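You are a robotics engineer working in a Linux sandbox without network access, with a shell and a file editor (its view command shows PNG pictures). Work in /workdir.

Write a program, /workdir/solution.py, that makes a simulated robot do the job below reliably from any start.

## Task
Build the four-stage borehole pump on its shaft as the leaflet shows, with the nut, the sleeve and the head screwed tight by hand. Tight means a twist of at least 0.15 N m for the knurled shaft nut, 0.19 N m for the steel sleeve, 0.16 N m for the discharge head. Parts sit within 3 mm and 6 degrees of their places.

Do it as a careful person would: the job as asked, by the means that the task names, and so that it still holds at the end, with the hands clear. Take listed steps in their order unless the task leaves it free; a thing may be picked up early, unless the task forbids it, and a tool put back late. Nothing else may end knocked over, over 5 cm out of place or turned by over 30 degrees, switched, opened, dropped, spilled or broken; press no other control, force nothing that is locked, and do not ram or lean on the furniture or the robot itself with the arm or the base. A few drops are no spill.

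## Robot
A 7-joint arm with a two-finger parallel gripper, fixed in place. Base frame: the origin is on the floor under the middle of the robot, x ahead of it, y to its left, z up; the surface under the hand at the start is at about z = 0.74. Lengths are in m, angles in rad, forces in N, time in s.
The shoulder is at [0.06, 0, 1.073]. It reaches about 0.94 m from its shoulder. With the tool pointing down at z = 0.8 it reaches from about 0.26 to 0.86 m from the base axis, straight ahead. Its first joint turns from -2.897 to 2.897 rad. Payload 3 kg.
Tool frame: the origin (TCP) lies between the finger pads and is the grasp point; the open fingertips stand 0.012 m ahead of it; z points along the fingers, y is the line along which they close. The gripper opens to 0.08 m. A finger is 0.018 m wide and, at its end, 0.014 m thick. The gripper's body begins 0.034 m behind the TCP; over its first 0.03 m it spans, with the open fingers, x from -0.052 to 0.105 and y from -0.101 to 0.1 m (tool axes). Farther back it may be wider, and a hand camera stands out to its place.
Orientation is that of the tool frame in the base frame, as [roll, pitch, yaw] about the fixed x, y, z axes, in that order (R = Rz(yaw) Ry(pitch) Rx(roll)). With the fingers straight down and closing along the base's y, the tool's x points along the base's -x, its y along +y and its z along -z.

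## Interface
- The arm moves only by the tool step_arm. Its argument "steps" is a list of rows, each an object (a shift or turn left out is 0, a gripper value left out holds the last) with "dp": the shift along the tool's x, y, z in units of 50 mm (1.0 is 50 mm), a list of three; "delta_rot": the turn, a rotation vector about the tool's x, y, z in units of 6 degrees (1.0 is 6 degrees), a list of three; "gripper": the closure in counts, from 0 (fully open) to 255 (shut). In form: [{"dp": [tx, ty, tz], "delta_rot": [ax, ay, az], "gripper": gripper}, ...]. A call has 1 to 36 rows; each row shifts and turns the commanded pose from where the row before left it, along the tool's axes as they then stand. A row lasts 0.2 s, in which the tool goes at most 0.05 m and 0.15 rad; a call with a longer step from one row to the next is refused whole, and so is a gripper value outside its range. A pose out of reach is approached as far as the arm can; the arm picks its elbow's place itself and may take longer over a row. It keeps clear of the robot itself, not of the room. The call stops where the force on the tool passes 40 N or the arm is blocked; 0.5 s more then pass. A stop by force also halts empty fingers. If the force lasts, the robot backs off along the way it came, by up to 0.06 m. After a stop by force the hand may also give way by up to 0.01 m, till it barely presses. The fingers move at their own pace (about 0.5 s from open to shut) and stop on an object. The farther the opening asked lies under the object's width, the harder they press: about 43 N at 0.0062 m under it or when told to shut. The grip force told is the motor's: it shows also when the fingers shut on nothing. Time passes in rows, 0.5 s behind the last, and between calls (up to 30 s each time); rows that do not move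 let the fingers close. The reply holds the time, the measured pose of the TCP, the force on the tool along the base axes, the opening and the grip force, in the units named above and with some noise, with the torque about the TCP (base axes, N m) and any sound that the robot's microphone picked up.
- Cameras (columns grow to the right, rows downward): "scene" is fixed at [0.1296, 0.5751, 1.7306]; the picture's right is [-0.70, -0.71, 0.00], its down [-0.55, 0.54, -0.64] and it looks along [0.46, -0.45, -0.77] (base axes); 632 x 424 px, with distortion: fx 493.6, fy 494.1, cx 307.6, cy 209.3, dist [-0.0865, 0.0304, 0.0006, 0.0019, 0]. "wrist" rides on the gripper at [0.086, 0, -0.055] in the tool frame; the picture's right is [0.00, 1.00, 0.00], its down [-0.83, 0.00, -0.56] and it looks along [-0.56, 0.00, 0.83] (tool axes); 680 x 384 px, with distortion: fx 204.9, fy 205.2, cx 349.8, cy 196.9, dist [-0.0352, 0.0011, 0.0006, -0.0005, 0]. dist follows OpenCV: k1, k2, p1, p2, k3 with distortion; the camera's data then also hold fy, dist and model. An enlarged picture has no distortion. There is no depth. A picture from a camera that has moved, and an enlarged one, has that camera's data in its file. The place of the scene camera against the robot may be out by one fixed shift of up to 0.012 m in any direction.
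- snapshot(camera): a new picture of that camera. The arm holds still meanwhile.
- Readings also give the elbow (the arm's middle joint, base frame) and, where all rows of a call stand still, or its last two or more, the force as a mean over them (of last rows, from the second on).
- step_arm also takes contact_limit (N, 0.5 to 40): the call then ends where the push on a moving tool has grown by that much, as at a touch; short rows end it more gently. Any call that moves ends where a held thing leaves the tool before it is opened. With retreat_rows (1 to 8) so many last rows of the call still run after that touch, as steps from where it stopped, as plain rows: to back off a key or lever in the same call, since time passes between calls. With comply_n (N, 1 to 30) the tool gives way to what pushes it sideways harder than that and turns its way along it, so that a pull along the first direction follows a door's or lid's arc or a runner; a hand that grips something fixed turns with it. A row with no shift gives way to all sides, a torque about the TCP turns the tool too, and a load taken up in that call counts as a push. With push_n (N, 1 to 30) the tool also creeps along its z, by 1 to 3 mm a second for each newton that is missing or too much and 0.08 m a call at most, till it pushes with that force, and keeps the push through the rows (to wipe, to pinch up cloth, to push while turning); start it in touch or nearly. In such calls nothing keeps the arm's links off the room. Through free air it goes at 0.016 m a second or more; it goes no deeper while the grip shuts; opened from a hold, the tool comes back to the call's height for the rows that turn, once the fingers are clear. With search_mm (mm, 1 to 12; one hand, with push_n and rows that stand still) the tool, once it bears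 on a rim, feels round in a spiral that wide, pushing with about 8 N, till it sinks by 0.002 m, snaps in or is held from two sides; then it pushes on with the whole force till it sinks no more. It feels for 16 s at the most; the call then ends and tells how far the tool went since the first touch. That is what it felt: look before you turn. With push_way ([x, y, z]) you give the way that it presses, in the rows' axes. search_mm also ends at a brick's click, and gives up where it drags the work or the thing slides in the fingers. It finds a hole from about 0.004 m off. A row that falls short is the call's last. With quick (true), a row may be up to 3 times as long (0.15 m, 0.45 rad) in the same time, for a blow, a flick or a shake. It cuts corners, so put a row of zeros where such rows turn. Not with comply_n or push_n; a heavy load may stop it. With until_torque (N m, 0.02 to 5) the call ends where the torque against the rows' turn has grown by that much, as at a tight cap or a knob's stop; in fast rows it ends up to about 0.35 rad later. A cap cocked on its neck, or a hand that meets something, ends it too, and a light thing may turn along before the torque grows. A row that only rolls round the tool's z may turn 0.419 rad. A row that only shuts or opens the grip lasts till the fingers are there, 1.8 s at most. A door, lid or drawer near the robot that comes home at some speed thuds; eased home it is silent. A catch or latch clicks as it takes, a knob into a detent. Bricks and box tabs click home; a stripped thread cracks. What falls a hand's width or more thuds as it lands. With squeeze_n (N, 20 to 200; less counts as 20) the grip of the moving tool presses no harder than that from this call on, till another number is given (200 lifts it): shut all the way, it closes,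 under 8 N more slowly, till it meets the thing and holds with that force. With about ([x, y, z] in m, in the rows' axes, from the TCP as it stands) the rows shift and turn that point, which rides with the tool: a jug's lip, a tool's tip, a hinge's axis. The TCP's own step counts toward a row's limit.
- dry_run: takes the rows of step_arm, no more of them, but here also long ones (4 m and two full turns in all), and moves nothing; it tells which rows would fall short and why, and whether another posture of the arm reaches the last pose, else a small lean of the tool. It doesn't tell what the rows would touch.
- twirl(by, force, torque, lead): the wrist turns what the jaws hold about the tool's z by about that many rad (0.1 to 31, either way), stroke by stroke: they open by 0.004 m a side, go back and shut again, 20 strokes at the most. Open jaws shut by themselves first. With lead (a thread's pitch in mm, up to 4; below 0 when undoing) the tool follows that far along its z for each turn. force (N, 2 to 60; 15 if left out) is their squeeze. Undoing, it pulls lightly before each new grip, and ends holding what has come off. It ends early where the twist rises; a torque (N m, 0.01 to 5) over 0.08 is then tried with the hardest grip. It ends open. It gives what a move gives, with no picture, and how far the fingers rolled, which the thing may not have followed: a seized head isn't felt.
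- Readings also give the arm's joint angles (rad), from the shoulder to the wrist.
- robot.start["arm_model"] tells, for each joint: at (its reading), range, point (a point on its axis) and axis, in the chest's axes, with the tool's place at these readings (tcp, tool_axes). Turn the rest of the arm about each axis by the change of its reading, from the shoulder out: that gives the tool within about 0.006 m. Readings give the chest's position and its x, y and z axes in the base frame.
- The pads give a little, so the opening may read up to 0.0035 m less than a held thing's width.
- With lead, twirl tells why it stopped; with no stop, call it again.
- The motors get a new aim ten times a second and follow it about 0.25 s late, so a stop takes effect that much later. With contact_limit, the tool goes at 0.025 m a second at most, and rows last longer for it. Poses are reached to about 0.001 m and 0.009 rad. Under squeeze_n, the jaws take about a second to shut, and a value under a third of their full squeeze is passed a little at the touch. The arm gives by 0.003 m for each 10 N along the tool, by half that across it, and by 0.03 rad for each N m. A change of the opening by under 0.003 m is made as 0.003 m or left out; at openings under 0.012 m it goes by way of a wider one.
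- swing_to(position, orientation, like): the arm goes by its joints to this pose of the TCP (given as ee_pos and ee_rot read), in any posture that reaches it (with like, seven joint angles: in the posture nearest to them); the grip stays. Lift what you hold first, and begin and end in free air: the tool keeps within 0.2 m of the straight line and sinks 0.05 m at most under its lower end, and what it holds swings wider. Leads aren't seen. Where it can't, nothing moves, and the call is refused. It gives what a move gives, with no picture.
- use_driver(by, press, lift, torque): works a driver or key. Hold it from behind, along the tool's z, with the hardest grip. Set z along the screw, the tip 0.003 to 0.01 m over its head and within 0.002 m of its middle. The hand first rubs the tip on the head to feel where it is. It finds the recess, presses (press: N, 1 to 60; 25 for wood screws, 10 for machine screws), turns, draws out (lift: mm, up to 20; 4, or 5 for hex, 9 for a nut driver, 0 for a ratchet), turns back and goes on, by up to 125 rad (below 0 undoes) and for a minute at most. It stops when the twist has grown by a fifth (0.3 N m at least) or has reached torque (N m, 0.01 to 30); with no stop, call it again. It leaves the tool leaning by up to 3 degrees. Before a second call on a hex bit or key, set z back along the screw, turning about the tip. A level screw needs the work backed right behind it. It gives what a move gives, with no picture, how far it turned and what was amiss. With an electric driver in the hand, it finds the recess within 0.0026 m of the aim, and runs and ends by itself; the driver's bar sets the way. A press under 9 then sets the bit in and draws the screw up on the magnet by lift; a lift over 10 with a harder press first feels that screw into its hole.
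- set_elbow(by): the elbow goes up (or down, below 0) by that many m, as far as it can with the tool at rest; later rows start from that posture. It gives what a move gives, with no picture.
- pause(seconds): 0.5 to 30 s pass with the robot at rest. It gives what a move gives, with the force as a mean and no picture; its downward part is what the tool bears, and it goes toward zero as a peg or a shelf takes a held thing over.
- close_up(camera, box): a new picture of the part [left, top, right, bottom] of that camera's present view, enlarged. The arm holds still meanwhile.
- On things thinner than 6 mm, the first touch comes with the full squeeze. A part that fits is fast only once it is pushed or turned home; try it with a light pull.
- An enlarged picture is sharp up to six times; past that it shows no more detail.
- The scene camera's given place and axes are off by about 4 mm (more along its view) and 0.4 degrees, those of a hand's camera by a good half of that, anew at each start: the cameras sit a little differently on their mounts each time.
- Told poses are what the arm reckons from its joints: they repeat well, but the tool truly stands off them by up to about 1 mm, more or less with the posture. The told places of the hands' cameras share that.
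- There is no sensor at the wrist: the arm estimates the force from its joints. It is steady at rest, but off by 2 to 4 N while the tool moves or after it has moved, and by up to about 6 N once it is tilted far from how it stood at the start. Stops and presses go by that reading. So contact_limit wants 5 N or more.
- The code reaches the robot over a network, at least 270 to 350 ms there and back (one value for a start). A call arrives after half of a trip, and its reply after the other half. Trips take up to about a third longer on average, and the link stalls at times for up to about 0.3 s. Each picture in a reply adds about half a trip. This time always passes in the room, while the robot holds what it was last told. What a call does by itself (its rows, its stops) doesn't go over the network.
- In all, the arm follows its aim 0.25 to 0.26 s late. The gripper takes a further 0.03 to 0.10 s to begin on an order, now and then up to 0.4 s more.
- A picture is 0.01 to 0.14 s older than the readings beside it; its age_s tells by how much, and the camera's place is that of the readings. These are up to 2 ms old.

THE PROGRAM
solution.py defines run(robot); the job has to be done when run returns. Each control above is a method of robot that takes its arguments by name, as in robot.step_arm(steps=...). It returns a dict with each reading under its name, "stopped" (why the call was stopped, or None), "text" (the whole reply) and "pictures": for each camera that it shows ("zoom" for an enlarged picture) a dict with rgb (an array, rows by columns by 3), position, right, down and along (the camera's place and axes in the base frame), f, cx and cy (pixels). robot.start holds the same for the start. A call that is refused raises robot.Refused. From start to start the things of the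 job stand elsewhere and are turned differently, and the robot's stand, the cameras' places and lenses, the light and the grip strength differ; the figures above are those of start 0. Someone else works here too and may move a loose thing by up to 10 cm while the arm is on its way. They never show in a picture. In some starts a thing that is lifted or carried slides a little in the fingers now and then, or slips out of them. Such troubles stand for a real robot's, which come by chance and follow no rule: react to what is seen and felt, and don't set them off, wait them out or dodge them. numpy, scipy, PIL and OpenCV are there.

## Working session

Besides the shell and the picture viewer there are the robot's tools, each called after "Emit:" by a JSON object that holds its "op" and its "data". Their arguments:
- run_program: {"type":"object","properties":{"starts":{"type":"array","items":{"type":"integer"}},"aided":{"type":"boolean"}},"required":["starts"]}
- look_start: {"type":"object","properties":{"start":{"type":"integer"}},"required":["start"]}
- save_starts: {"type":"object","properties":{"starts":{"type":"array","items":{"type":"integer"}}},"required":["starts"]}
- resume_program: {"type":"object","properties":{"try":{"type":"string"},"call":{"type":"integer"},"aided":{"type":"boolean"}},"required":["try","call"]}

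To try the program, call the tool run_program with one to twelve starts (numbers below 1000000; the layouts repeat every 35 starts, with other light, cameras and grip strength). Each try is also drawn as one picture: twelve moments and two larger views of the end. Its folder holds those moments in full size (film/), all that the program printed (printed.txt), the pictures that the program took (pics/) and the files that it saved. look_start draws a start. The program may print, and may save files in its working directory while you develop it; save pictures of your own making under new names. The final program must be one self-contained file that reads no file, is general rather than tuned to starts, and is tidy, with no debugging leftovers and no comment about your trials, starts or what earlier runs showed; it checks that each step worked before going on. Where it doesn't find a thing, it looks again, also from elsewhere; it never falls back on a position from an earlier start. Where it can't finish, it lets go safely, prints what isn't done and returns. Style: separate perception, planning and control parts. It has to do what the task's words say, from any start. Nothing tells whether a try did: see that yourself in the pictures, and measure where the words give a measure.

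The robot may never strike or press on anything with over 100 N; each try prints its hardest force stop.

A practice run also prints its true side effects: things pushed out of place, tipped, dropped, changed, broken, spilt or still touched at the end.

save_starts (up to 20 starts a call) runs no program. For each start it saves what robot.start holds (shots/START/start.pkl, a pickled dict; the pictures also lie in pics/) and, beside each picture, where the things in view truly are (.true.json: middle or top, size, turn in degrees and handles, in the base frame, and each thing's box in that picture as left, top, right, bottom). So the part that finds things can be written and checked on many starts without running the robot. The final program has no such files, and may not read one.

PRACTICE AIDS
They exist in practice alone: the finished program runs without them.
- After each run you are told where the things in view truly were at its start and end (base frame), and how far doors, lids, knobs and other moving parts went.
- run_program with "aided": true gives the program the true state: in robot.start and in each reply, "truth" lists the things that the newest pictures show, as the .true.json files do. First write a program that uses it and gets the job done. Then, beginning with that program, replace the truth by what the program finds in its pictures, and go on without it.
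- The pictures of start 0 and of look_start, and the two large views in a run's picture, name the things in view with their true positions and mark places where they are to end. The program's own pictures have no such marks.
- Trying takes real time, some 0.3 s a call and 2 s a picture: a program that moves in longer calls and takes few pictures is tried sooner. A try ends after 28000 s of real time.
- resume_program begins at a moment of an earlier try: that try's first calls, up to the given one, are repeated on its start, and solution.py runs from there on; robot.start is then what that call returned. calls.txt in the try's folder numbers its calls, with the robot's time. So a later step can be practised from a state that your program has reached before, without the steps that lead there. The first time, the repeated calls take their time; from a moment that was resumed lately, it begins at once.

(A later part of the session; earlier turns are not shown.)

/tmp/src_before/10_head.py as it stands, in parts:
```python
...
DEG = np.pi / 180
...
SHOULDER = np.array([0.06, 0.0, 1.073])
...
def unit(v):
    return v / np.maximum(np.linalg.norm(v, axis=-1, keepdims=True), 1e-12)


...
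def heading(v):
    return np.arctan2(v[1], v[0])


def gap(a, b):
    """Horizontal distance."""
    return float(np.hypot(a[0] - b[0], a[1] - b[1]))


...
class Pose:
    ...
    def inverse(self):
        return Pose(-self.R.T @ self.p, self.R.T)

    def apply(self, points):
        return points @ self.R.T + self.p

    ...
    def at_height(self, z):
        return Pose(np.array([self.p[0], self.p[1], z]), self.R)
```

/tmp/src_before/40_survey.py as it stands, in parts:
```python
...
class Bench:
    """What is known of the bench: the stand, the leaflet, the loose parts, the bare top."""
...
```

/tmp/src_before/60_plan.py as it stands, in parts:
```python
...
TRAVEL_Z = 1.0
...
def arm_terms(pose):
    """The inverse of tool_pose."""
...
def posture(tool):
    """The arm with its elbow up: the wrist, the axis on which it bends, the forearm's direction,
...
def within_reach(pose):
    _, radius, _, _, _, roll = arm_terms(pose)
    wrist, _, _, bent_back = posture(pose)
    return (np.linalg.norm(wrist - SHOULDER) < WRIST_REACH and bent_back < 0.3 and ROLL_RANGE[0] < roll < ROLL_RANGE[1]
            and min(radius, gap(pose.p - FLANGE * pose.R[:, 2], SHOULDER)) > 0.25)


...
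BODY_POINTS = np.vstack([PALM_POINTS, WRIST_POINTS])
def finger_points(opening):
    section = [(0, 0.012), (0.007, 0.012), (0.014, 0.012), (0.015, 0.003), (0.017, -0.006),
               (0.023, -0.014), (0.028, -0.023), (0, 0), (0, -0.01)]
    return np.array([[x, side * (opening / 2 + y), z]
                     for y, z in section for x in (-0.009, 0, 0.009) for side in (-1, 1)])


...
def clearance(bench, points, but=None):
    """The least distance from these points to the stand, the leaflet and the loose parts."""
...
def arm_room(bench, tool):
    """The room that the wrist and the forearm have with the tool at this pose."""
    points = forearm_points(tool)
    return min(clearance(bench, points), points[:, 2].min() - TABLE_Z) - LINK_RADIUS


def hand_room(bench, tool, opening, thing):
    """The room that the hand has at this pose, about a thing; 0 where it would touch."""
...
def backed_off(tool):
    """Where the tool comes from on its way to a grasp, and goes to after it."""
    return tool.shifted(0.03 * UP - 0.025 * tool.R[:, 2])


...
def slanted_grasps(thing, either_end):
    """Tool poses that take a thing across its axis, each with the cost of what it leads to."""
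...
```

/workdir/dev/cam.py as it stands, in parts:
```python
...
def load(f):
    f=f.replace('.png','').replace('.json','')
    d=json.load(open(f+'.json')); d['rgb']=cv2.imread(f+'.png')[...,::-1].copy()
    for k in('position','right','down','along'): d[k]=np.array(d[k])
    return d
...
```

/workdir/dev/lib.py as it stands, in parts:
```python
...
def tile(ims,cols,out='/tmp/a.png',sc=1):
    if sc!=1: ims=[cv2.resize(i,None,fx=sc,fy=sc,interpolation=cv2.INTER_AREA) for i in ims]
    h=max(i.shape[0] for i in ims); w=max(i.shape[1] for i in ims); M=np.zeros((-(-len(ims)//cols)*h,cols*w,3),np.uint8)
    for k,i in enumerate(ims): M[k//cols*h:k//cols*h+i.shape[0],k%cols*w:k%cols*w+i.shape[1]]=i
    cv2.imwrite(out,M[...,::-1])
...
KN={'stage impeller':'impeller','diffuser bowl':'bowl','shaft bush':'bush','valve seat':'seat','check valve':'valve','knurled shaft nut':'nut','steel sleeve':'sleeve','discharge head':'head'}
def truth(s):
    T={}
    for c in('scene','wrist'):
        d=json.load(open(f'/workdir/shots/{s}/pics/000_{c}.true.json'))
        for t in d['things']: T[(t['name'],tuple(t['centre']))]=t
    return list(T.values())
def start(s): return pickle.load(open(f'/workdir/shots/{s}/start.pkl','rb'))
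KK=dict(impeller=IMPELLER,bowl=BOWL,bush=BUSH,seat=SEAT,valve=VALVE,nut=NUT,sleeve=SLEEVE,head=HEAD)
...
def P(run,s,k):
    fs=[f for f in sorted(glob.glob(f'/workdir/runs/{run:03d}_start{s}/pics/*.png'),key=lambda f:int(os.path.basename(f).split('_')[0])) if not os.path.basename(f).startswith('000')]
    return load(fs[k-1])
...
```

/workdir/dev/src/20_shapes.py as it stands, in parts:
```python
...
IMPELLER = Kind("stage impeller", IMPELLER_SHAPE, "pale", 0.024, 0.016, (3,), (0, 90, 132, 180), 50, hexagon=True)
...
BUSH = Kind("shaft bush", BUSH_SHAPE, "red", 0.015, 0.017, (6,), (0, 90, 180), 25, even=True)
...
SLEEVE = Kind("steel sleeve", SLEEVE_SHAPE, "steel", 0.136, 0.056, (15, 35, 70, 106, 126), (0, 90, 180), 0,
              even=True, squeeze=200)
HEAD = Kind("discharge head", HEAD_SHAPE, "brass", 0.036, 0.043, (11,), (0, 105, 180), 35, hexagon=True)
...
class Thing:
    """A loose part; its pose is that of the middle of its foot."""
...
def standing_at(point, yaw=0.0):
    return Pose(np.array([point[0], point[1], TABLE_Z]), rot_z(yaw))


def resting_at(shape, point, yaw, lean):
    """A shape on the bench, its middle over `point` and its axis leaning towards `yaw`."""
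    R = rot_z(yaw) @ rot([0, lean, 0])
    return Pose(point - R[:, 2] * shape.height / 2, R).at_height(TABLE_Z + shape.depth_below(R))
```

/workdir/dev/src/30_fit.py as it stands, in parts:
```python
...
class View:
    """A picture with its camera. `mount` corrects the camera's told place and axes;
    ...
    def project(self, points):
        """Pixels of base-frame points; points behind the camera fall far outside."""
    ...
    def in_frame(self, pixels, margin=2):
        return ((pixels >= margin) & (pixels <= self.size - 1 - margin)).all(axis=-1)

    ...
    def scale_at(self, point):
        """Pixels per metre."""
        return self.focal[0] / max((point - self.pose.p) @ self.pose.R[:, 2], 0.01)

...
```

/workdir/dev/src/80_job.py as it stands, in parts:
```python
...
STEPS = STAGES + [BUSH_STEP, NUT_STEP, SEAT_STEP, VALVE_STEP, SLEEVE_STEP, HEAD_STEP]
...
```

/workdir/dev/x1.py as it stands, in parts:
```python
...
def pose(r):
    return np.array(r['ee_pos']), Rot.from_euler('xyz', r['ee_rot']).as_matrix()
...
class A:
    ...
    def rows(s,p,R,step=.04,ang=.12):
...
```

Emit:
{"op": "run_program", "data": {"starts": [7,9,11,12,13,14]}}

```text
start 7: the program ran to its end; ended at 1598 s after 634 calls; force stops 1, the hardest at 40 N; side effects: none; picture: runs/034_start7/film.png
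truly, at the start (base frame, m): stage impeller middle [0.663, 0.242, 0.751], turned 95.0 degrees; diffuser bowl middle [0.478, -0.102, 0.751], turned -74.0 degrees; stage impeller middle [0.469, -0.024, 0.751], turned -43.0 degrees; diffuser bowl middle [0.664, -0.239, 0.751], turned 124.0 degrees; stage impeller middle [0.658, 0.063, 0.751], turned 115.0 degrees; diffuser bowl middle [0.542, -0.223, 0.751], turned 16.0 degrees; stage impeller middle [0.405, -0.162, 0.751], turned -170.0 degrees; diffuser bowl middle [0.529, -0.31, 0.751], turned 138.0 degrees; shaft bush middle [0.511, 0.212, 0.746], turned -150.0 degrees; valve seat middle [0.585, 0.142, 0.758], turned -164.0 degrees; check valve middle [0.714, 0.129, 0.752], turned 123.0 degrees; knurled shaft nut middle [0.726, -0.062, 0.746], turned 47.0 degrees; steel sleeve middle [0.794, -0.429, 0.768], turned -51.0 degrees; discharge head middle [0.776, -0.15, 0.759], turned -102.0 degrees
truly, at the end (base frame, m): valve seat middle [0.605, -0.1, 0.899], turned 165.0 degrees; check valve middle [0.604, -0.1, 0.925], turned 102.0 degrees; steel sleeve middle [0.605, -0.1, 0.856], turned -59.0 degrees; discharge head middle [0.605, -0.1, 0.939], turned -100.0 degrees; leaflet middle [0.965, -0.108, 0.873], turned -101.0 degrees
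mp [ 0.0941 -0.3867  0.8529] 0.3130589773633617 0.96
[629 1570 p133]    feel [0.488  0.1218 0.6471] [ 0.2  0.6 -0.5]
[630 1571 p133]    settle [0.488  0.1218 0.2471] [ 0.1189 -0.0118  0.1003]
[631 1594 p133]    ! the twist at the wrist rose to the torque asked for None [ 0.604  -0.1005  0.9555] [0.1 1.  0.1] 0.0652 
[631 1594 p133]    twirl [ 0.604  -0.1005  0.9555] 0.0652 1.03 3
[633 1596 p134]   on pump [0.199  0.4239 0.3935] 0.20154723370171426 0.96
The pump is built.
END [634, 1598.3, 134]

start 9: the program ran to its end; ended at 1693 s after 692 calls; force stops 0; side effects: none; picture: runs/034_start9/film.png
truly, at the start (base frame, m): stage impeller middle [0.528, 0.165, 0.751], turned -7.0 degrees; diffuser bowl middle [0.629, 0.221, 0.751], turned 1.0 degrees; stage impeller middle [0.374, 0.417, 0.751], turned -4.0 degrees; diffuser bowl middle [0.865, 0.18, 0.751], turned 11.0 degrees; stage impeller middle [0.57, 0.098, 0.751], turned -125.0 degrees; diffuser bowl middle [0.777, 0.276, 0.751], turned -148.0 degrees; stage impeller middle [0.46, 0.327, 0.751], turned -46.0 degrees; diffuser bowl middle [0.926, 0.066, 0.751], turned 126.0 degrees; shaft bush middle [0.729, 0.457, 0.746], turned 84.0 degrees; valve seat middle [0.499, 0.433, 0.758], turned 77.0 degrees; check valve middle [0.623, 0.532, 0.752], turned 68.0 degrees; knurled shaft nut middle [0.639, 0.463, 0.746], turned -141.0 degrees; steel sleeve middle [0.702, 0.053, 0.768], turned -6.0 degrees; discharge head middle [0.744, 0.359, 0.759], turned -38.0 degrees
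truly, at the end (base frame, m): valve seat middle [0.605, 0.322, 0.899], turned 62.0 degrees; check valve middle [0.604, 0.322, 0.925], turned 55.0 degrees; steel sleeve middle [0.605, 0.322, 0.856], turned 141.0 degrees; discharge head middle [0.605, 0.322, 0.939], turned -25.0 degrees; leaflet middle [0.783, 0.596, 0.873], turned -44.0 degrees
 [ 0.4277 -0.0677  0.9201] 0.2558083814058935 0.95
[686 1664 p157]    feel [ 0.1253 -0.8603 -0.2201] [ 0.3 -0.7  1.8]
[688 1666 p157]    settle [-0.1747 -0.5603 -0.0201] [ 0.1236  0.1944 -0.1854]
[689 1689 p157]    ! the twist at the wrist rose to the torque asked for None [0.6048 0.3204 0.9556] [ 1.1  0.  -0.4] 0.065 
[689 1689 p157]    twirl [0.6048 0.3204 0.9556] 0.065 1.466 3
[691 1691 p158]   on pump [0.3042 0.3104 0.4202] 0.30036304929002766 0.96
The pump is built.
END [692, 1693.0, 158]

start 11: the program ran to its end; ended at 398 s after 244 calls; force stops 0; side effects: none; picture: runs/034_start11/film.png
truly, at the start (base frame, m): stage impeller middle [0.289, 0.616, 0.751], turned -32.0 degrees; diffuser bowl middle [0.614, 0.302, 0.751], turned -56.0 degrees; stage impeller middle [0.447, 0.633, 0.751], turned -44.0 degrees; diffuser bowl middle [0.51, 0.247, 0.751], turned -124.0 degrees; stage impeller middle [0.81, 0.472, 0.751], turned 79.0 degrees; diffuser bowl middle [0.853, 0.387, 0.751], turned -7.0 degrees; stage impeller middle [0.493, 0.34, 0.751], turned 84.0 degrees; diffuser bowl middle [0.773, 0.317, 0.751], turned 50.0 degrees; shaft bush middle [0.345, 0.338, 0.746], turned -62.0 degrees; valve seat middle [0.365, 0.545, 0.758], turned -49.0 degrees; check valve middle [0.415, 0.735, 0.752], turned -157.0 degrees; knurled shaft nut middle [0.613, 0.558, 0.746], turned -3.0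 degrees; steel sleeve middle [0.71, 0.176, 0.768], turned -30.0 degrees; discharge head middle [0.64, 0.416, 0.759], turned 137.0 degrees
truly, at the end (base frame, m): stage impeller middle [0.534, 0.463, 0.849], turned -45.0 degrees; diffuser bowl middle [0.533, 0.463, 0.804], turned -37.0 degrees; diffuser bowl middle [0.534, 0.463, 0.826], turned -109.0 degrees; stage impeller middle [0.81, 0.472, 0.751], turned 79.0 degrees; diffuser bowl middle [0.853, 0.387, 0.751], turned -7.0 degrees; diffuser bowl middle [0.533, 0.463, 0.848], turned 75.0 degrees; shaft bush middle [0.345, 0.338, 0.746], turned -62.0 degrees; valve seat middle [0.365, 0.545, 0.758], turned -49.0 degrees; check valve middle [0.415, 0.735, 0.752], turned -157.0 degrees; knurled shaft nut middle [0.613, 0.558, 0.746], turned -3.0 degrees; steel sleeve middle [0.71, 0.176, 0.768], turned -30.0 degrees; discharge head middle [0.64, 0.416, 0.759], turned 137.0 degrees; leaflet middle [0.677, 0.735, 0.873], turned -34.0 degrees
5, -0.269]
[238 387 p74]   on pump [-0.23 -0.04  8.88] 0.8270747785904563 0.31
[240 389 p75]   on pump [ 0.13 -0.22 -1.39] 1.1991129422575195 0.34
[243 394 p76]   look stage impeller [0.8101 0.4717 0.751 ] [-0.5679  0.1588] 0 [0.86, 0.86, 0.61]
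Step 7: there is no way to grasp the stage impeller.
Stopped because there is no way to grasp the stage impeller. Not done: stage impeller, diffuser bowl, shaft bush, shaft nut, valve seat, check valve, steel sleeve, discharge head.
END [244, 397.6, 76]

start 12: the program ran to its end; ended at 492 s after 314 calls; force stops 0; side effects: none; picture: runs/034_start12/film.png
truly, at the start (base frame, m): stage impeller middle [0.52, 0.201, 0.751], turned -172.0 degrees; diffuser bowl middle [0.44, 0.275, 0.751], turned -44.0 degrees; stage impeller middle [0.41, 0.398, 0.751], turned 122.0 degrees; diffuser bowl middle [0.602, 0.166, 0.751], turned 64.0 degrees; stage impeller middle [0.761, 0.403, 0.751], turned 14.0 degrees; diffuser bowl middle [0.586, 0.494, 0.751], turned -5.0 degrees; stage impeller middle [0.39, 0.589, 0.751], turned -127.0 degrees; diffuser bowl middle [0.741, 0.239, 0.751], turned 180.0 degrees; shaft bush middle [0.739, 0.477, 0.746], turned -142.0 degrees; valve seat middle [0.463, 0.533, 0.758], turned 138.0 degrees; check valve middle [0.42, 0.66, 0.752], turned 75.0 degrees; knurled shaft nut middle [0.686, 0.439, 0.746], turned 57.0 degrees; steel sleeve middle [0.712, 0.099, 0.768], turned -31.0 degrees; discharge head middle [0.7, 0.337, 0.759], turned -19.0 degrees
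truly, at the end (base frame, m): diffuser bowl middle [0.57, 0.358, 0.826], turned -39.0 degrees; diffuser bowl middle [0.57, 0.357, 0.848], turned 78.0 degrees; diffuser bowl middle [0.57, 0.358, 0.804], turned -9.0 degrees; stage impeller middle [0.569, 0.357, 0.871], turned -166.0 degrees; diffuser bowl middle [0.57, 0.357, 0.87], turned -166.0 degrees; shaft bush middle [0.739, 0.477, 0.746], turned -142.0 degrees; valve seat middle [0.463, 0.533, 0.758], turned 138.0 degrees; check valve middle [0.42, 0.66, 0.752], turned 75.0 degrees; knurled shaft nut middle [0.686, 0.439, 0.746], turned 57.0 degrees; steel sleeve middle [0.712, 0.099, 0.768], turned -31.0 degrees; discharge head middle [0.7, 0.337, 0.759], turned -19.0 degrees; leaflet middle [0.789, 0.63, 0.873], turned -41.0 degrees
ft bush [0.857, 0.771, -0.387, 1.154, 0.279, 1.271, -0.721]
[308 483 p85]   on pump [-0.2   0.06  2.61] 0.18986005400105524 0.42
[310 485 p86]   on pump [ 0.09 -0.09  2.49] 0.14809263091697053 0.35
[313 490 p87]   look shaft bush [0.7398 0.4765 0.7459] [0.0853 0.0207] 0 [0.97, 0.97]
Step 9: there is no way to grasp the shaft bush.
Stopped because there is no way to grasp the shaft bush. Not done: shaft bush, shaft nut, valve seat, check valve, steel sleeve, discharge head.
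END [314, 492.3, 87]

start 13: the program ran to its end; ended at 1548 s after 633 calls; force stops 0; side effects: none; picture: runs/034_start13/film.png
truly, at the start (base frame, m): stage impeller middle [0.516, -0.24, 0.751], turned 18.0 degrees; diffuser bowl middle [0.726, -0.229, 0.751], turned 5.0 degrees; stage impeller middle [0.689, -0.14, 0.751], turned 97.0 degrees; diffuser bowl middle [0.59, -0.316, 0.751], turned 91.0 degrees; stage impeller middle [0.481, -0.12, 0.751], turned 171.0 degrees; diffuser bowl middle [0.407, -0.23, 0.751], turned -113.0 degrees; stage impeller middle [0.646, -0.237, 0.751], turned -12.0 degrees; diffuser bowl middle [0.562, -0.441, 0.751], turned -76.0 degrees; shaft bush middle [0.584, 0.036, 0.746], turned 56.0 degrees; valve seat middle [0.654, 0.165, 0.758], turned -120.0 degrees; check valve middle [0.653, 0.011, 0.752], turned 47.0 degrees; knurled shaft nut middle [0.776, -0.09, 0.746], turned 90.0 degrees; steel sleeve middle [0.605, -0.554, 0.768], turned -10.0 degrees; discharge head middle [0.717, -0.395, 0.759], turned 39.0 degrees
truly, at the end (base frame, m): valve seat middle [0.606, -0.15, 0.899], turned -151.0 degrees; check valve middle [0.605, -0.151, 0.925], turned 31.0 degrees; steel sleeve middle [0.605, -0.15, 0.856], turned -42.0 degrees; discharge head middle [0.605, -0.15, 0.939], turned 49.0 degrees; leaflet middle [0.928, -0.02, 0.873], turned -85.0 degrees
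   -0.0329  0.4416] 0.3343304528799428 0.97
[628 1519 p132]    feel [ 0.1222  0.0039 -0.2416] [-1.5  0.8  0.1]
[629 1520 p132]    settle [ 0.1222  0.0039 -0.0416] [-0.1047 -0.1025 -0.1186]
[630 1544 p132]    ! the twist at the wrist rose to the torque asked for None [ 0.6059 -0.1503  0.9549] [-2.4  1.  -0.9] 0.0644 
[630 1544 p132]    twirl [ 0.6059 -0.1503  0.9549] 0.0644 0.785 3
[632 1546 p133]   on pump [0.0864 0.14   0.0559] 0.5994521435868048 0.96
The pump is built.
END [633, 1548.3, 133]

start 14: the program ran to its end; ended at 1238 s after 597 calls; force stops 0; side effects: none; picture: runs/034_start14/film.png
truly, at the start (base frame, m): stage impeller middle [0.45, 0.629, 0.751], turned 91.0 degrees; diffuser bowl middle [0.857, 0.27, 0.751], turned -20.0 degrees; stage impeller middle [0.584, 0.592, 0.751], turned 177.0 degrees; diffuser bowl middle [0.892, 0.166, 0.751], turned -64.0 degrees; stage impeller middle [0.427, 0.503, 0.751], turned -154.0 degrees; diffuser bowl middle [0.791, 0.111, 0.751], turned 173.0 degrees; stage impeller middle [0.388, 0.37, 0.751], turned 175.0 degrees; diffuser bowl middle [0.455, 0.221, 0.751], turned -74.0 degrees; shaft bush middle [0.74, 0.336, 0.746], turned -109.0 degrees; valve seat middle [0.377, 0.571, 0.758], turned -84.0 degrees; check valve middle [0.614, 0.537, 0.752], turned 41.0 degrees; knurled shaft nut middle [0.537, 0.487, 0.746], turned 178.0 degrees; steel sleeve middle [0.663, 0.168, 0.768], turned -172.0 degrees; discharge head middle [0.745, 0.453, 0.759], turned -125.0 degrees
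truly, at the end (base frame, m): valve seat middle [0.569, 0.357, 0.899], turned -99.0 degrees; check valve middle [0.569, 0.356, 0.925], turned 37.0 degrees; steel sleeve middle [0.569, 0.357, 0.856], turned -38.0 degrees; discharge head middle [0.745, 0.453, 0.759], turned -125.0 degrees; leaflet middle [0.817, 0.631, 0.873], turned -35.0 degrees
[589 1220 p158] STEP 13 discharge head [0.543, 0.735, 0.068, 1.162, -0.052, 1.248, -0.466]
[592 1227 p159]   on pump [-0.1311  0.3594 -1.0821] 0.42522240242562886 0.4
[594 1229 p160]   on pump [ 0.13  0.28 -1.59] 0.5443328344115934 0.37
[596 1232 p161]   look discharge head [0.7447 0.4532 0.7592] [0.0668 0.3579] 0 [0.98, 0.98, 0.54]
Step 14: there is no way to grasp the discharge head.
Stopped because there is no way to grasp the discharge head. Not done: discharge head.
END [597, 1238.2, 161]
```

```bash
cd /workdir; for s in 11 12 14; do echo == $s; grep -E "leaflet \[|dry" runs/034_start$s/printed.txt | cut -c1-220 | head -4; done; python3 - <<'E'
exec(open('dev/lib.py').read())
ims=[]
for s in (11,12,14):
    ims.append(load(f'runs/034_start{s}/pics/000_scene.png')['rgb'] if os.path.exists(f'runs/034_start{s}/pics/000_scene.png') else P(34,s,2)['rgb'])
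    ims.append(P(34,s,3)['rgb'])
tile(ims,2)
E
```

```text
== 11
[17 24 p12] leaflet [0.6174 0.6458 0.74  ]
== 12
[17 24 p12] leaflet [0.7189 0.5565 0.74  ]
== 14
[17 24 p12] leaflet [0.762  0.5377 0.74  ]
```

View /tmp/a.png

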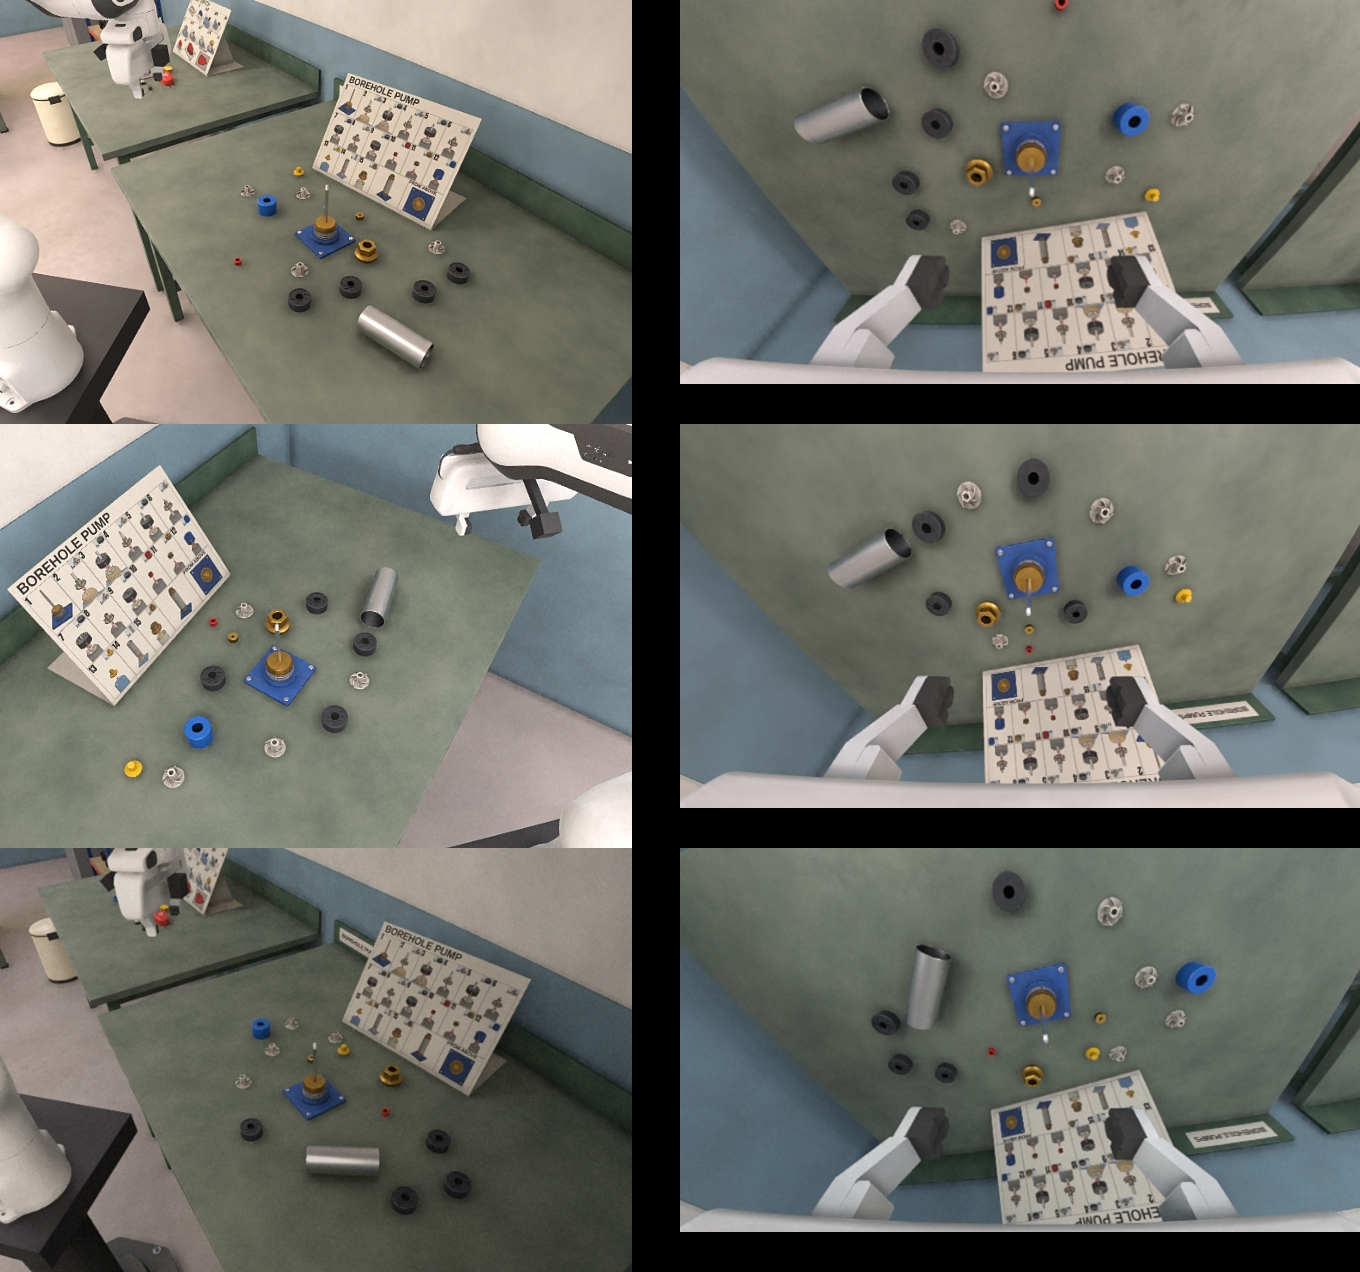

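```bash
cd /workdir; cat >> dev/lib.py <<'E'
def bench_of(run,s,which=-1):
    fs=sorted(glob.glob(f'/workdir/runs/{run:03d}_start{s}/state*.pkl'),key=lambda f:int(re.findall(r'state(\d+)',f)[0]))
    d=pickle.load(open(fs[which],'rb')); K={x.kind.name:x.kind for x in STEPS}
    B=Bench(Pose(*d['stand']),d['leaflet'] and Pose(*d['leaflet'])); B.top=d['top']; B.stack_top=d['stack']; B.middle=d['middle']; B.things=[Thing(K[n],Pose(*p)) for n,p in d['things']]
    return B
E
cat > /tmp/w3.py <<'E'
exec(open('dev/lib.py').read())
for s,kind in ((11,IMPELLER),(12,BUSH),(14,HEAD)):
    B=bench_of(34,s); t=[x for x in B.things if x.kind is kind][0]
    print(s,'r',gap(t.centre,SHOULDER),'bearing',heading(t.centre-SHOULDER),'pump',gap(B.stand.p,SHOULDER),heading(B.stand.p-SHOULDER),'stack',B.stack_top,'leaflet local',B.leaflet.inverse().apply(t.centre))
    ch=list(slanted_grasps(t,kind.even)); rows=[]
    for tool,c in ch:
        w=kind.width+.01
        body=np.vstack([tool.apply(BODY_POINTS),tool.apply(finger_points(w))]); b2=backed_off(tool)
        rows.append([*arm_terms(tool)[3:],np.linalg.norm(posture(tool)[0]-SHOULDER),within_reach(tool),within_reach(tool.at_height(TRAVEL_Z)),clearance(B,body,but=t),arm_room(B,tool),arm_room(B,b2),hand_room(B,tool,w,t)])
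    R=np.array(rows,float); print(len(R),'reach',(R[:,4]>0).sum(),'both',(R[:,4]*R[:,5]>0).sum(),'min wrist dist',R[:,3].min())
    ok=R[R[:,4]>0]
    print(ok[np.argsort(-ok[:,-1]-.01*np.minimum(ok[:,6],ok[:,7]))][:6].round(3))
E
python3 /tmp/w3.py
```

```text
11 r 0.8865029732376168 bearing 0.5608198330630608 pump 0.663025055161533 0.7733169920352843 stack 0.86 leaflet local [-0.0377 -0.2575  0.011 ]
456 reach 1 both 1 min wrist dist 0.7137114690917111
[[-0.325 -0.903  2.797  0.714  1.     1.     0.001 -0.021  0.01  -0.049]]
12 r 0.8301157783552574 bearing 0.6114222823999418 pump 0.6226471959414732 0.6108237280515556 stack 0.882 leaflet local [-0.0443 -0.0698  0.0059]
408 reach 63 both 63 min wrist dist 0.6651667707088053
[[ 0.097 -0.243  0.381  0.709  1.     1.     0.007  0.01   0.049  0.002]
 [-0.037 -0.259 -0.143  0.706  1.     1.     0.013  0.008  0.045 -0.   ]
 [ 0.031 -0.26   0.119  0.706  1.     1.     0.022  0.007  0.045 -0.   ]
 [ 0.209 -0.279  0.643  0.705  1.     1.    -0.001  0.007  0.042 -0.003]
 [ 0.343 -0.27   0.905  0.71   1.     1.    -0.005  0.014  0.05  -0.005]
 [-0.103 -0.241 -0.404  0.709  1.     1.    -0.006  0.011  0.05  -0.006]]
14 r 0.8208178999524255 bearing 0.5844074409085778 pump 0.6226270891708221 0.612543031368636 stack 0.937 leaflet local [-0.0807 -0.0315  0.0192]
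528 reach 109 both 106 min wrist dist 0.6504525249175453
[[ 0.098 -0.144  0.599  0.712  1.     0.     0.052  0.003  0.047 -0.003]
 [ 0.198 -0.171  0.861  0.709  1.     1.     0.047  0.003  0.045 -0.004]
 [ 0.393 -0.189  1.122  0.711  1.     1.     0.035  0.008  0.053 -0.005]
 [ 0.058 -0.165  0.337  0.708  1.     1.     0.052  0.     0.041 -0.005]
 [ 0.629 -0.303  1.122  0.704  1.     1.     0.036  0.015  0.056 -0.006]
 [ 0.472 -0.227  1.122  0.708  1.     1.     0.038  0.009  0.052 -0.006]]
```

```bash
cd /workdir; python3 - <<'E'
exec(open('dev/lib.py').read())
print([ (t['name'],{k:v for k,v in t.items() if k not in('name','box')}) for t in truth(11) if t['name'] not in KN][:4])
st=start(0); print(st['arm_model'])
E
```

```text
[]
{'at': [-0.10699, -0.35465, -0.49061, 2.08864, -0.16703, 1.37375, -0.53861], 'range': [[-2.86234, 2.86234], [-1.72788, 1.72788], [-2.86234, 2.86234], [0.10472, 3.03687], [-2.86234, 2.86234], [-0.57596, 3.12414], [-3.64774, 2.07694]], 'point': [[0.06, 0.0, 0.0], [0.06, 0.0, 0.0], [-0.0491, 0.0117, 0.2963], [0.0146, -0.0342, 0.3216], [0.3446, -0.2471, 0.3253], [0.3446, -0.2471, 0.3253], [0.42, -0.292, 0.2181]], 'axis': [[0.0, 0.0, 1.0], [0.1068, 0.9943, 0.0], [-0.3453, 0.0371, 0.9378], [0.5335, 0.8298, 0.1636], [0.8418, -0.5021, -0.198], [0.5124, 0.8588, 0.0006], [-0.0017, 0.0017, -1.0]], 'slides': [False, False, False, False, False, False, False], 'tcp': [0.4198, -0.2919, 0.1181], 'tool_axes': [[-1.0, -0.0006, 0.0017], [-0.0006, 1.0, 0.0017], [-0.0017, 0.0017, -1.0]]}
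```

```bash
cd /workdir; ls /tmp/*.py | tr '\n' ' '; ls dev dev/exp; grep -l "arm_model" /tmp/*.py dev/*.py dev/exp/*.py; grep -B8 -A6 "force on the tool passed\|passed 40\|blocked" runs/034_start7/printed.txt | cut -c1-170 | head -50
```

```text
/tmp/ba.py /tmp/e1.py /tmp/e2.py /tmp/e3.py /tmp/e4.py /tmp/e5.py /tmp/e6.py /tmp/fk.py /tmp/ih.py /tmp/m.py /tmp/prof.py /tmp/t.py /tmp/t10.py /tmp/t11.py /tmp/t12.py /tmp/t2.py /tmp/t3.py /tmp/t4.py /tmp/t5.py /tmp/t6.py /tmp/t7.py /tmp/t8.py /tmp/t9.py /tmp/u1.py /tmp/u2.py /tmp/u3.py /tmp/u4.py /tmp/u5.py /tmp/v1.py /tmp/v10.py /tmp/v11.py /tmp/v12.py /tmp/v2.py /tmp/v3.py /tmp/v4.py /tmp/v5.py /tmp/v6.py /tmp/v7.py /tmp/v8.py /tmp/v9.py /tmp/w1.py /tmp/w2.py /tmp/w3.py dev:
benches.pkl
brief.sh
build.py
cam.py
core0.py
dbg.py
exp
lib.py
mont.py
src
src_v1
sub.py
x0.py
x1.py

dev/exp:
flip.py
head1.py
head2.py
head3.py
nut.py
stand.py
tip.py
unflip.py
/tmp/fk.py
/tmp/u2.py
/tmp/u3.py
[516 1237 p114]   grasp [-0.6   0.55  0.85  1.48 -0.02  1.56] False 0.074 8.9
[519 1244 p115]   hover [ 0.0504 -0.3663] 0.89
[520 1248 p115]    feel [ 0.5311 -0.2002 -0.4837] [ 2.1 -0.6 -3.4]
[521 1249 p115]    grip 0.056 32.3
[522 1249 p115]   set down [-0.53  0.55  0.77 -0.09  0.01  1.5 ] 90
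[526 1258 p116]   in hand [ -8.71  -0.59 -14.89] [  0.03 -21.48  -0.01] 0.68
[527 1258 p116]   set down [-0.56  0.55  0.77 -0.46  0.02  1.53] 90
[531 1265 p117]   in hand [ 8.82  0.17 13.89] [-0.04  7.88 -0.  ] 0.75
[532 1268 p117]    ! stopped in row 4: the force on the tool passed its limit at 40 N (the  None [ 0.5235 -0.2871  0.7712] [-0.7  1.8 -3.4] 0.0558 
[532 1268 p117]    feel [0.49 0.57 1.36] [-0.7  1.8 -3.4]
[538 1280 p117]    swung [-0.48 -0.02 -0.14  2.07  0.    1.09 -1.5 ]
[540 1281 p118]   look steel sleeve [ 0.5068 -0.3198  0.768 ] [ 4.85 -1.32] 90 [0.75, 0.3, 0.75]
[541 1281 p118]   grasp [-0.69  0.55  0.77  0.    0.    1.65] False 0.074 3.3
[544 1288 p119]   hover [0.5241 1.0502] 0.92
[545 1291 p119]    feel [-0.293   0.1155 -0.2   ] [-0.4  1.  -0.8]
```

```bash
cd /workdir; cat /tmp/fk.py; grep -l benches /tmp/*.py; sed -n 1,25p /tmp/t12.py; python3 - <<'E'
exec(open('dev/lib.py').read())
b=pickle.load(open('dev/benches.pkl','rb')); print(type(b),len(b)); x=b[0]; print(type(x), x if not isinstance(x,dict) else x.keys())
d=json.load(open('shots/11/pics/000_scene.true.json')); print(d.keys(),[t['name'] for t in d['things']])
E
```

```text
exec(open('/workdir/solution.py').read())
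import pickle
am=pickle.load(open('/workdir/shots/2/start.pkl','rb'))['arm_model']
def fk(q):
    T=Pose(np.zeros(3)); out=[]
    for i in range(7):
        p=np.array(am['point'][i]); ax=unit(np.array(am['axis'][i]))
        out.append((T.apply(p)+[0,0,1.073],T.R@ax))
        T=T@Pose(p,rot(ax*(q[i]-am['at'][i])))@Pose(-p)
    return (T@Pose(np.array(am['tcp']),np.array(am['tool_axes']).T)).shifted(np.array([0,0,1.073])),out
if __name__=="__main__":
  rng=np.random.default_rng(0); E=[]
  for _ in range(3000):
    q=[0,rng.uniform(-.3,1.2),0,rng.uniform(.5,2.6),rng.uniform(-1.7,1.7),rng.uniform(-.5,2.2),0]
    t,o=fk(q)
    if t.p[2]>1.05 or t.p[2]<.74 or t.R[2,2]>0.05 or not within_reach(t): continue
    w,h,f,b=posture(t); E.append((np.linalg.norm(w-o[4][0]),q[4],q[5],b))
  E=np.array(E); print(len(E),np.percentile(E[:,0],[50,75,90,95,99])); print(E[E[:,0]>.04].round(2)[:25])
  for tr in ([-0.56,0.545,.8455,-0.72,-1.24,2.61],[-0.83,0.54,0.85,-1.48,0,1.57],[0,.55,.85,1.28,-.74,0],[0,.55,.77,0,-.8,0],[0,.7,.77,0,-.8,0],[0,.35,.77,0,0,0],[0,.30,.77,0,0,0],[0,.8,.77,0,0,0],[0,.78,1,0,0,0]):
    t=tool_pose(*tr); print(tr,round(posture(t)[3],2),within_reach(t))
/tmp/t6.py
/tmp/t8.py
exec(open('/workdir/dev/lib.py').read())
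import time,sys
d=pickle.load(open(rundir(14)+'/state13.pkl','rb'))
B=Bench(Pose(*d['stand']),Pose(*d['leaflet'])); B.top=d['top']; B.middle=d['middle']; B.stack_top=.85
print(B.stand.p,B.leaflet.p)
away=heading(B.stand.p-SHOULDER)
for kind in (IMPELLER,BOWL,BUSH,NUT,SEAT,VALVE,SLEEVE,HEAD):
  for lean in kind.rests[1:]:
    for either in ((False,True) if kind is SLEEVE and lean==90 else (kind.even and kind is not SLEEVE,)):
      if either and lean==180: continue
      res=[]; t0=time.time()
      for r,yaw in [(r,y) for r in (.38,.55,.72) for y in ((0,1.57,3.14) if lean<180 else (0,))]:
        th=Thing(kind,resting_at(kind.shape,tool_pose(away-.45,r,0).p,away-.45+yaw,lean*DEG)); out='LONG'
        for it in range(5):
          B.things=[th]
          g=next(plan_grasps(B,th,0.5,either),None)
          if g is None: out='NONE%d'%it; break
          if g.straight: out=str(it); break
          load=th.moved(g.tool.inverse()); B.things=[]
          tool=next(plan_set_down(B,load,either,th.centre,arm_terms(g.tool)[5]),None)
          if tool is None: out='NOPLACE%d'%it; break
          t2=load.moved(tool); l=lean_of(t2.pose.R)
          rr=kind.comes_to_rest(l); th=Thing(kind,resting_at(kind.shape,t2.centre,heading(t2.pose.R[:,2]),rr))
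          if either and th.pose.R[2,2]<-.5: th=th.turned_over()
        res.append(out)
<class 'dict'> 20
<class 'tuple'> (array([0.6462, 0.0927, 0.74  ]), array([[1., 0., 0.],
       [0., 1., 0.],
       [0., 0., 1.]]), array([0.8931, 0.1358, 0.74  ]), array([[ 0.9962, -0.0869,  0.    ],
       [ 0.0869,  0.9962,  0.    ],
       [ 0.    ,  0.    ,  1.    ]]))
dict_keys(['time_s', 'things']) ['stage impeller', 'diffuser bowl', 'stage impeller', 'diffuser bowl', 'stage impeller', 'diffuser bowl', 'stage impeller', 'diffuser bowl', 'shaft bush', 'valve seat', 'check valve', 'knurled shaft nut', 'steel sleeve', 'discharge head']
```

```bash
cd /workdir; cat > /tmp/w4.py <<'E'
exec(open('/workdir/dev/lib.py').read())
BB=pickle.load(open('/workdir/dev/benches.pkl','rb'))
def layout(s):
    sp,sR,lp,lR=BB[s]; B=Bench(Pose(sp,sR),Pose(lp,lR))
    for t in truth(s):
        if t['name'] not in KN: continue
        k=KK[KN[t['name']]]; c=np.array(t['centre']); yaw=t.get('turn_deg',t.get('turn',0))*DEG
        if k is SLEEVE: B.things.append(Thing(k,resting_at(k.shape,c,yaw,90*DEG)))
        else: B.things.append(Thing(k,standing_at(c,yaw)))
    return B
if __name__=='__main__':
  print(truth(0)[0])
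  for s in range(20):
    B=layout(s); out=[]
    for t in B.things:
        r=gap(t.centre,SHOULDER)
        if r<.77: continue
        out.append('%s r%.3f b%+.2f'%(t.kind.name.split()[-1],r,heading(t.centre-SHOULDER)-heading(B.stand.p-SHOULDER)))
    print(s,len(B.things),'pump r %.3f'%gap(B.stand.p,SHOULDER),'leaf %.2f'%-B.leaflet.inverse().apply(B.stand.p)[0],'|',', '.join(out))
E
python3 /tmp/w4.py
```

```text
{'name': 'stage impeller', 'centre': [0.402, 0.199, 0.751], 'size': [0.039, 0.04, 0.022], 'yaw': 1.0, 'tilt': 0, 'foot_top_z': [0.74, 0.762], 'box': [549, 90, 570, 109]}
0 14 pump r 0.593 leaf 0.25 | bowl r0.804 b-0.51, impeller r0.865 b+0.41, valve r0.785 b+0.27
1 14 pump r 0.606 leaf 0.23 | bush r0.786 b-0.03, seat r0.844 b+0.42, sleeve r0.796 b-0.42
2 14 pump r 0.543 leaf 0.23 | bowl r0.784 b-0.30
3 14 pump r 0.550 leaf 0.21 | bowl r0.802 b-0.22
4 14 pump r 0.604 leaf 0.26 | valve r0.781 b+0.12, sleeve r0.821 b-0.35
5 14 pump r 0.624 leaf 0.26 | impeller r0.828 b+0.15, valve r0.773 b-0.30
6 14 pump r 0.572 leaf 0.21 | bowl r0.787 b-0.48
7 14 pump r 0.552 leaf 0.26 | sleeve r0.850 b-0.35
8 14 pump r 0.540 leaf 0.26 | 
9 14 pump r 0.626 leaf 0.22 | bowl r0.825 b-0.32, bowl r0.869 b-0.46, bush r0.810 b+0.06, valve r0.775 b+0.22, head r0.772 b-0.05
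10 14 pump r 0.606 leaf 0.23 | bowl r0.778 b+0.09, bush r0.784 b+0.19, sleeve r0.827 b-0.39
11 14 pump r 0.652 leaf 0.21 | impeller r0.886 b-0.22, bowl r0.882 b-0.33, bowl r0.780 b-0.36, valve r0.816 b+0.34, nut r0.786 b+0.01
12 14 pump r 0.617 leaf 0.25 | impeller r0.809 b-0.09, bush r0.830 b+0.00
13 14 pump r 0.559 leaf 0.24 | sleeve r0.777 b-0.53
14 14 pump r 0.620 leaf 0.26 | bowl r0.841 b-0.29, impeller r0.791 b+0.23, bowl r0.848 b-0.41, valve r0.772 b+0.16, head r0.821 b-0.03
15 14 pump r 0.549 leaf 0.26 | 
16 14 pump r 0.556 leaf 0.25 | sleeve r0.844 b-0.26
17 14 pump r 0.612 leaf 0.27 | valve r0.820 b+0.36, sleeve r0.873 b-0.28, head r0.773 b-0.05
18 14 pump r 0.594 leaf 0.25 | valve r0.798 b+0.21
19 14 pump r 0.541 leaf 0.26 | 
```

```bash
cd /workdir; cat > /tmp/w5.py <<'E'
exec(open('/workdir/dev/lib.py').read())
def frames(st):
    am=st['arm_model']; off=np.array(st['chest position'])*[0,0,1]
    P_=np.array(am['point'])+off; A=np.array(am['axis'])
    return P_,A
c=[]
for s in range(20):
    st=start(s); v=View(st['pictures']['scene']); P_,A=frames(st)
    px=v.project(P_[4]); print(s,px.round(),v.in_frame(px,30),round(float(np.linalg.norm(v.pose.p-P_[4])),2),round(float(unit(P_[4]-v.pose.p)@A[5]),2),end=' | ')
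E
python3 /tmp/w5.py; ls runs/034_start7/film | head -20
```

```text
0 [596. -20.] False 0.91 -0.65 | 1 [45. 49.] True 0.76 0.61 | 2 [ 521. -103.] False 0.92 -0.89 | 3 [159.  67.] True 1.01 0.54 | 4 [353. -40.] False 0.65 -0.84 | 5 [162.  -3.] False 1.15 0.74 | 6 [137. -18.] False 0.9 0.77 | 7 [133. -54.] False 0.91 0.87 | 8 [172.  -7.] False 0.71 0.84 | 9 [564. 108.] True 0.58 -0.75 | 10 [452.  -9.] False 0.89 -0.97 | 11 [101.  -7.] False 0.93 0.67 | 12 [593. -16.] False 0.62 -0.7 | 13 [156. -68.] False 0.93 0.96 | 14 [ 89. -49.] False 0.82 0.91 | 15 [149.  -4.] False 1.05 0.64 | 16 [520. -21.] False 0.77 -0.82 | 17 [183. 104.] True 0.92 0.58 | 18 [138. -40.] False 0.65 0.69 | 19 [584. -14.] False 0.7 -0.71 | 00_0s.png
01_35s.png
02_88s.png
03_124s.png
04_195s.png
05_272s.png
06_420s.png
07_733s.png
08_947s.png
09_1123s.png
10_1422s.png
11_1598s.png
```

```bash
cd /workdir; cat > /tmp/w5.py <<'E'
exec(open('/workdir/dev/lib.py').read())
ims=[]
for s in (1,3,9,17):
    st=start(s); v=View(st['pictures']['scene']); am=st['arm_model']
    P_=np.array(am['point'])+[0,0,1.073]; A=np.array(am['axis'])
    sc=3; im=cv2.resize(v.rgb,None,fx=sc,fy=sc,interpolation=cv2.INTER_CUBIC)
    w,h,f,al=P_[4],A[5],A[4],A[6]; o=unit(np.cross(h,al)); o*=np.sign(o@(P_[6]-w))
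    balls=[(w+.08*h,.052,0),(w+0*h,.052,0),(w+.08*h-.07*f,.04,0),(w+.07*h-.14*f,.04,0),(w+.025*h-.2*f,.06,0),(w-.26*f,.06,0),(w+.088*o-.035*al,.048,1),(w+.088*o+.03*al,.048,1),(w+.088*o+.08*al,.05,1)]
    for c,r,k in balls:
        p=(v.project(c)+.5)*sc; cv2.circle(im,(int(p[0]),int(p[1])),int(r*v.scale_at(c)*sc),((0,255,0),(255,0,0))[k],1,cv2.LINE_AA)
    p=(v.project(w)*sc).astype(int); x=np.clip(p[0]-340,0,im.shape[1]-680); ims.append(im[0:600,x:x+680])
tile(ims,2)
E
python3 /tmp/w5.py
```

```text
(no output)
```

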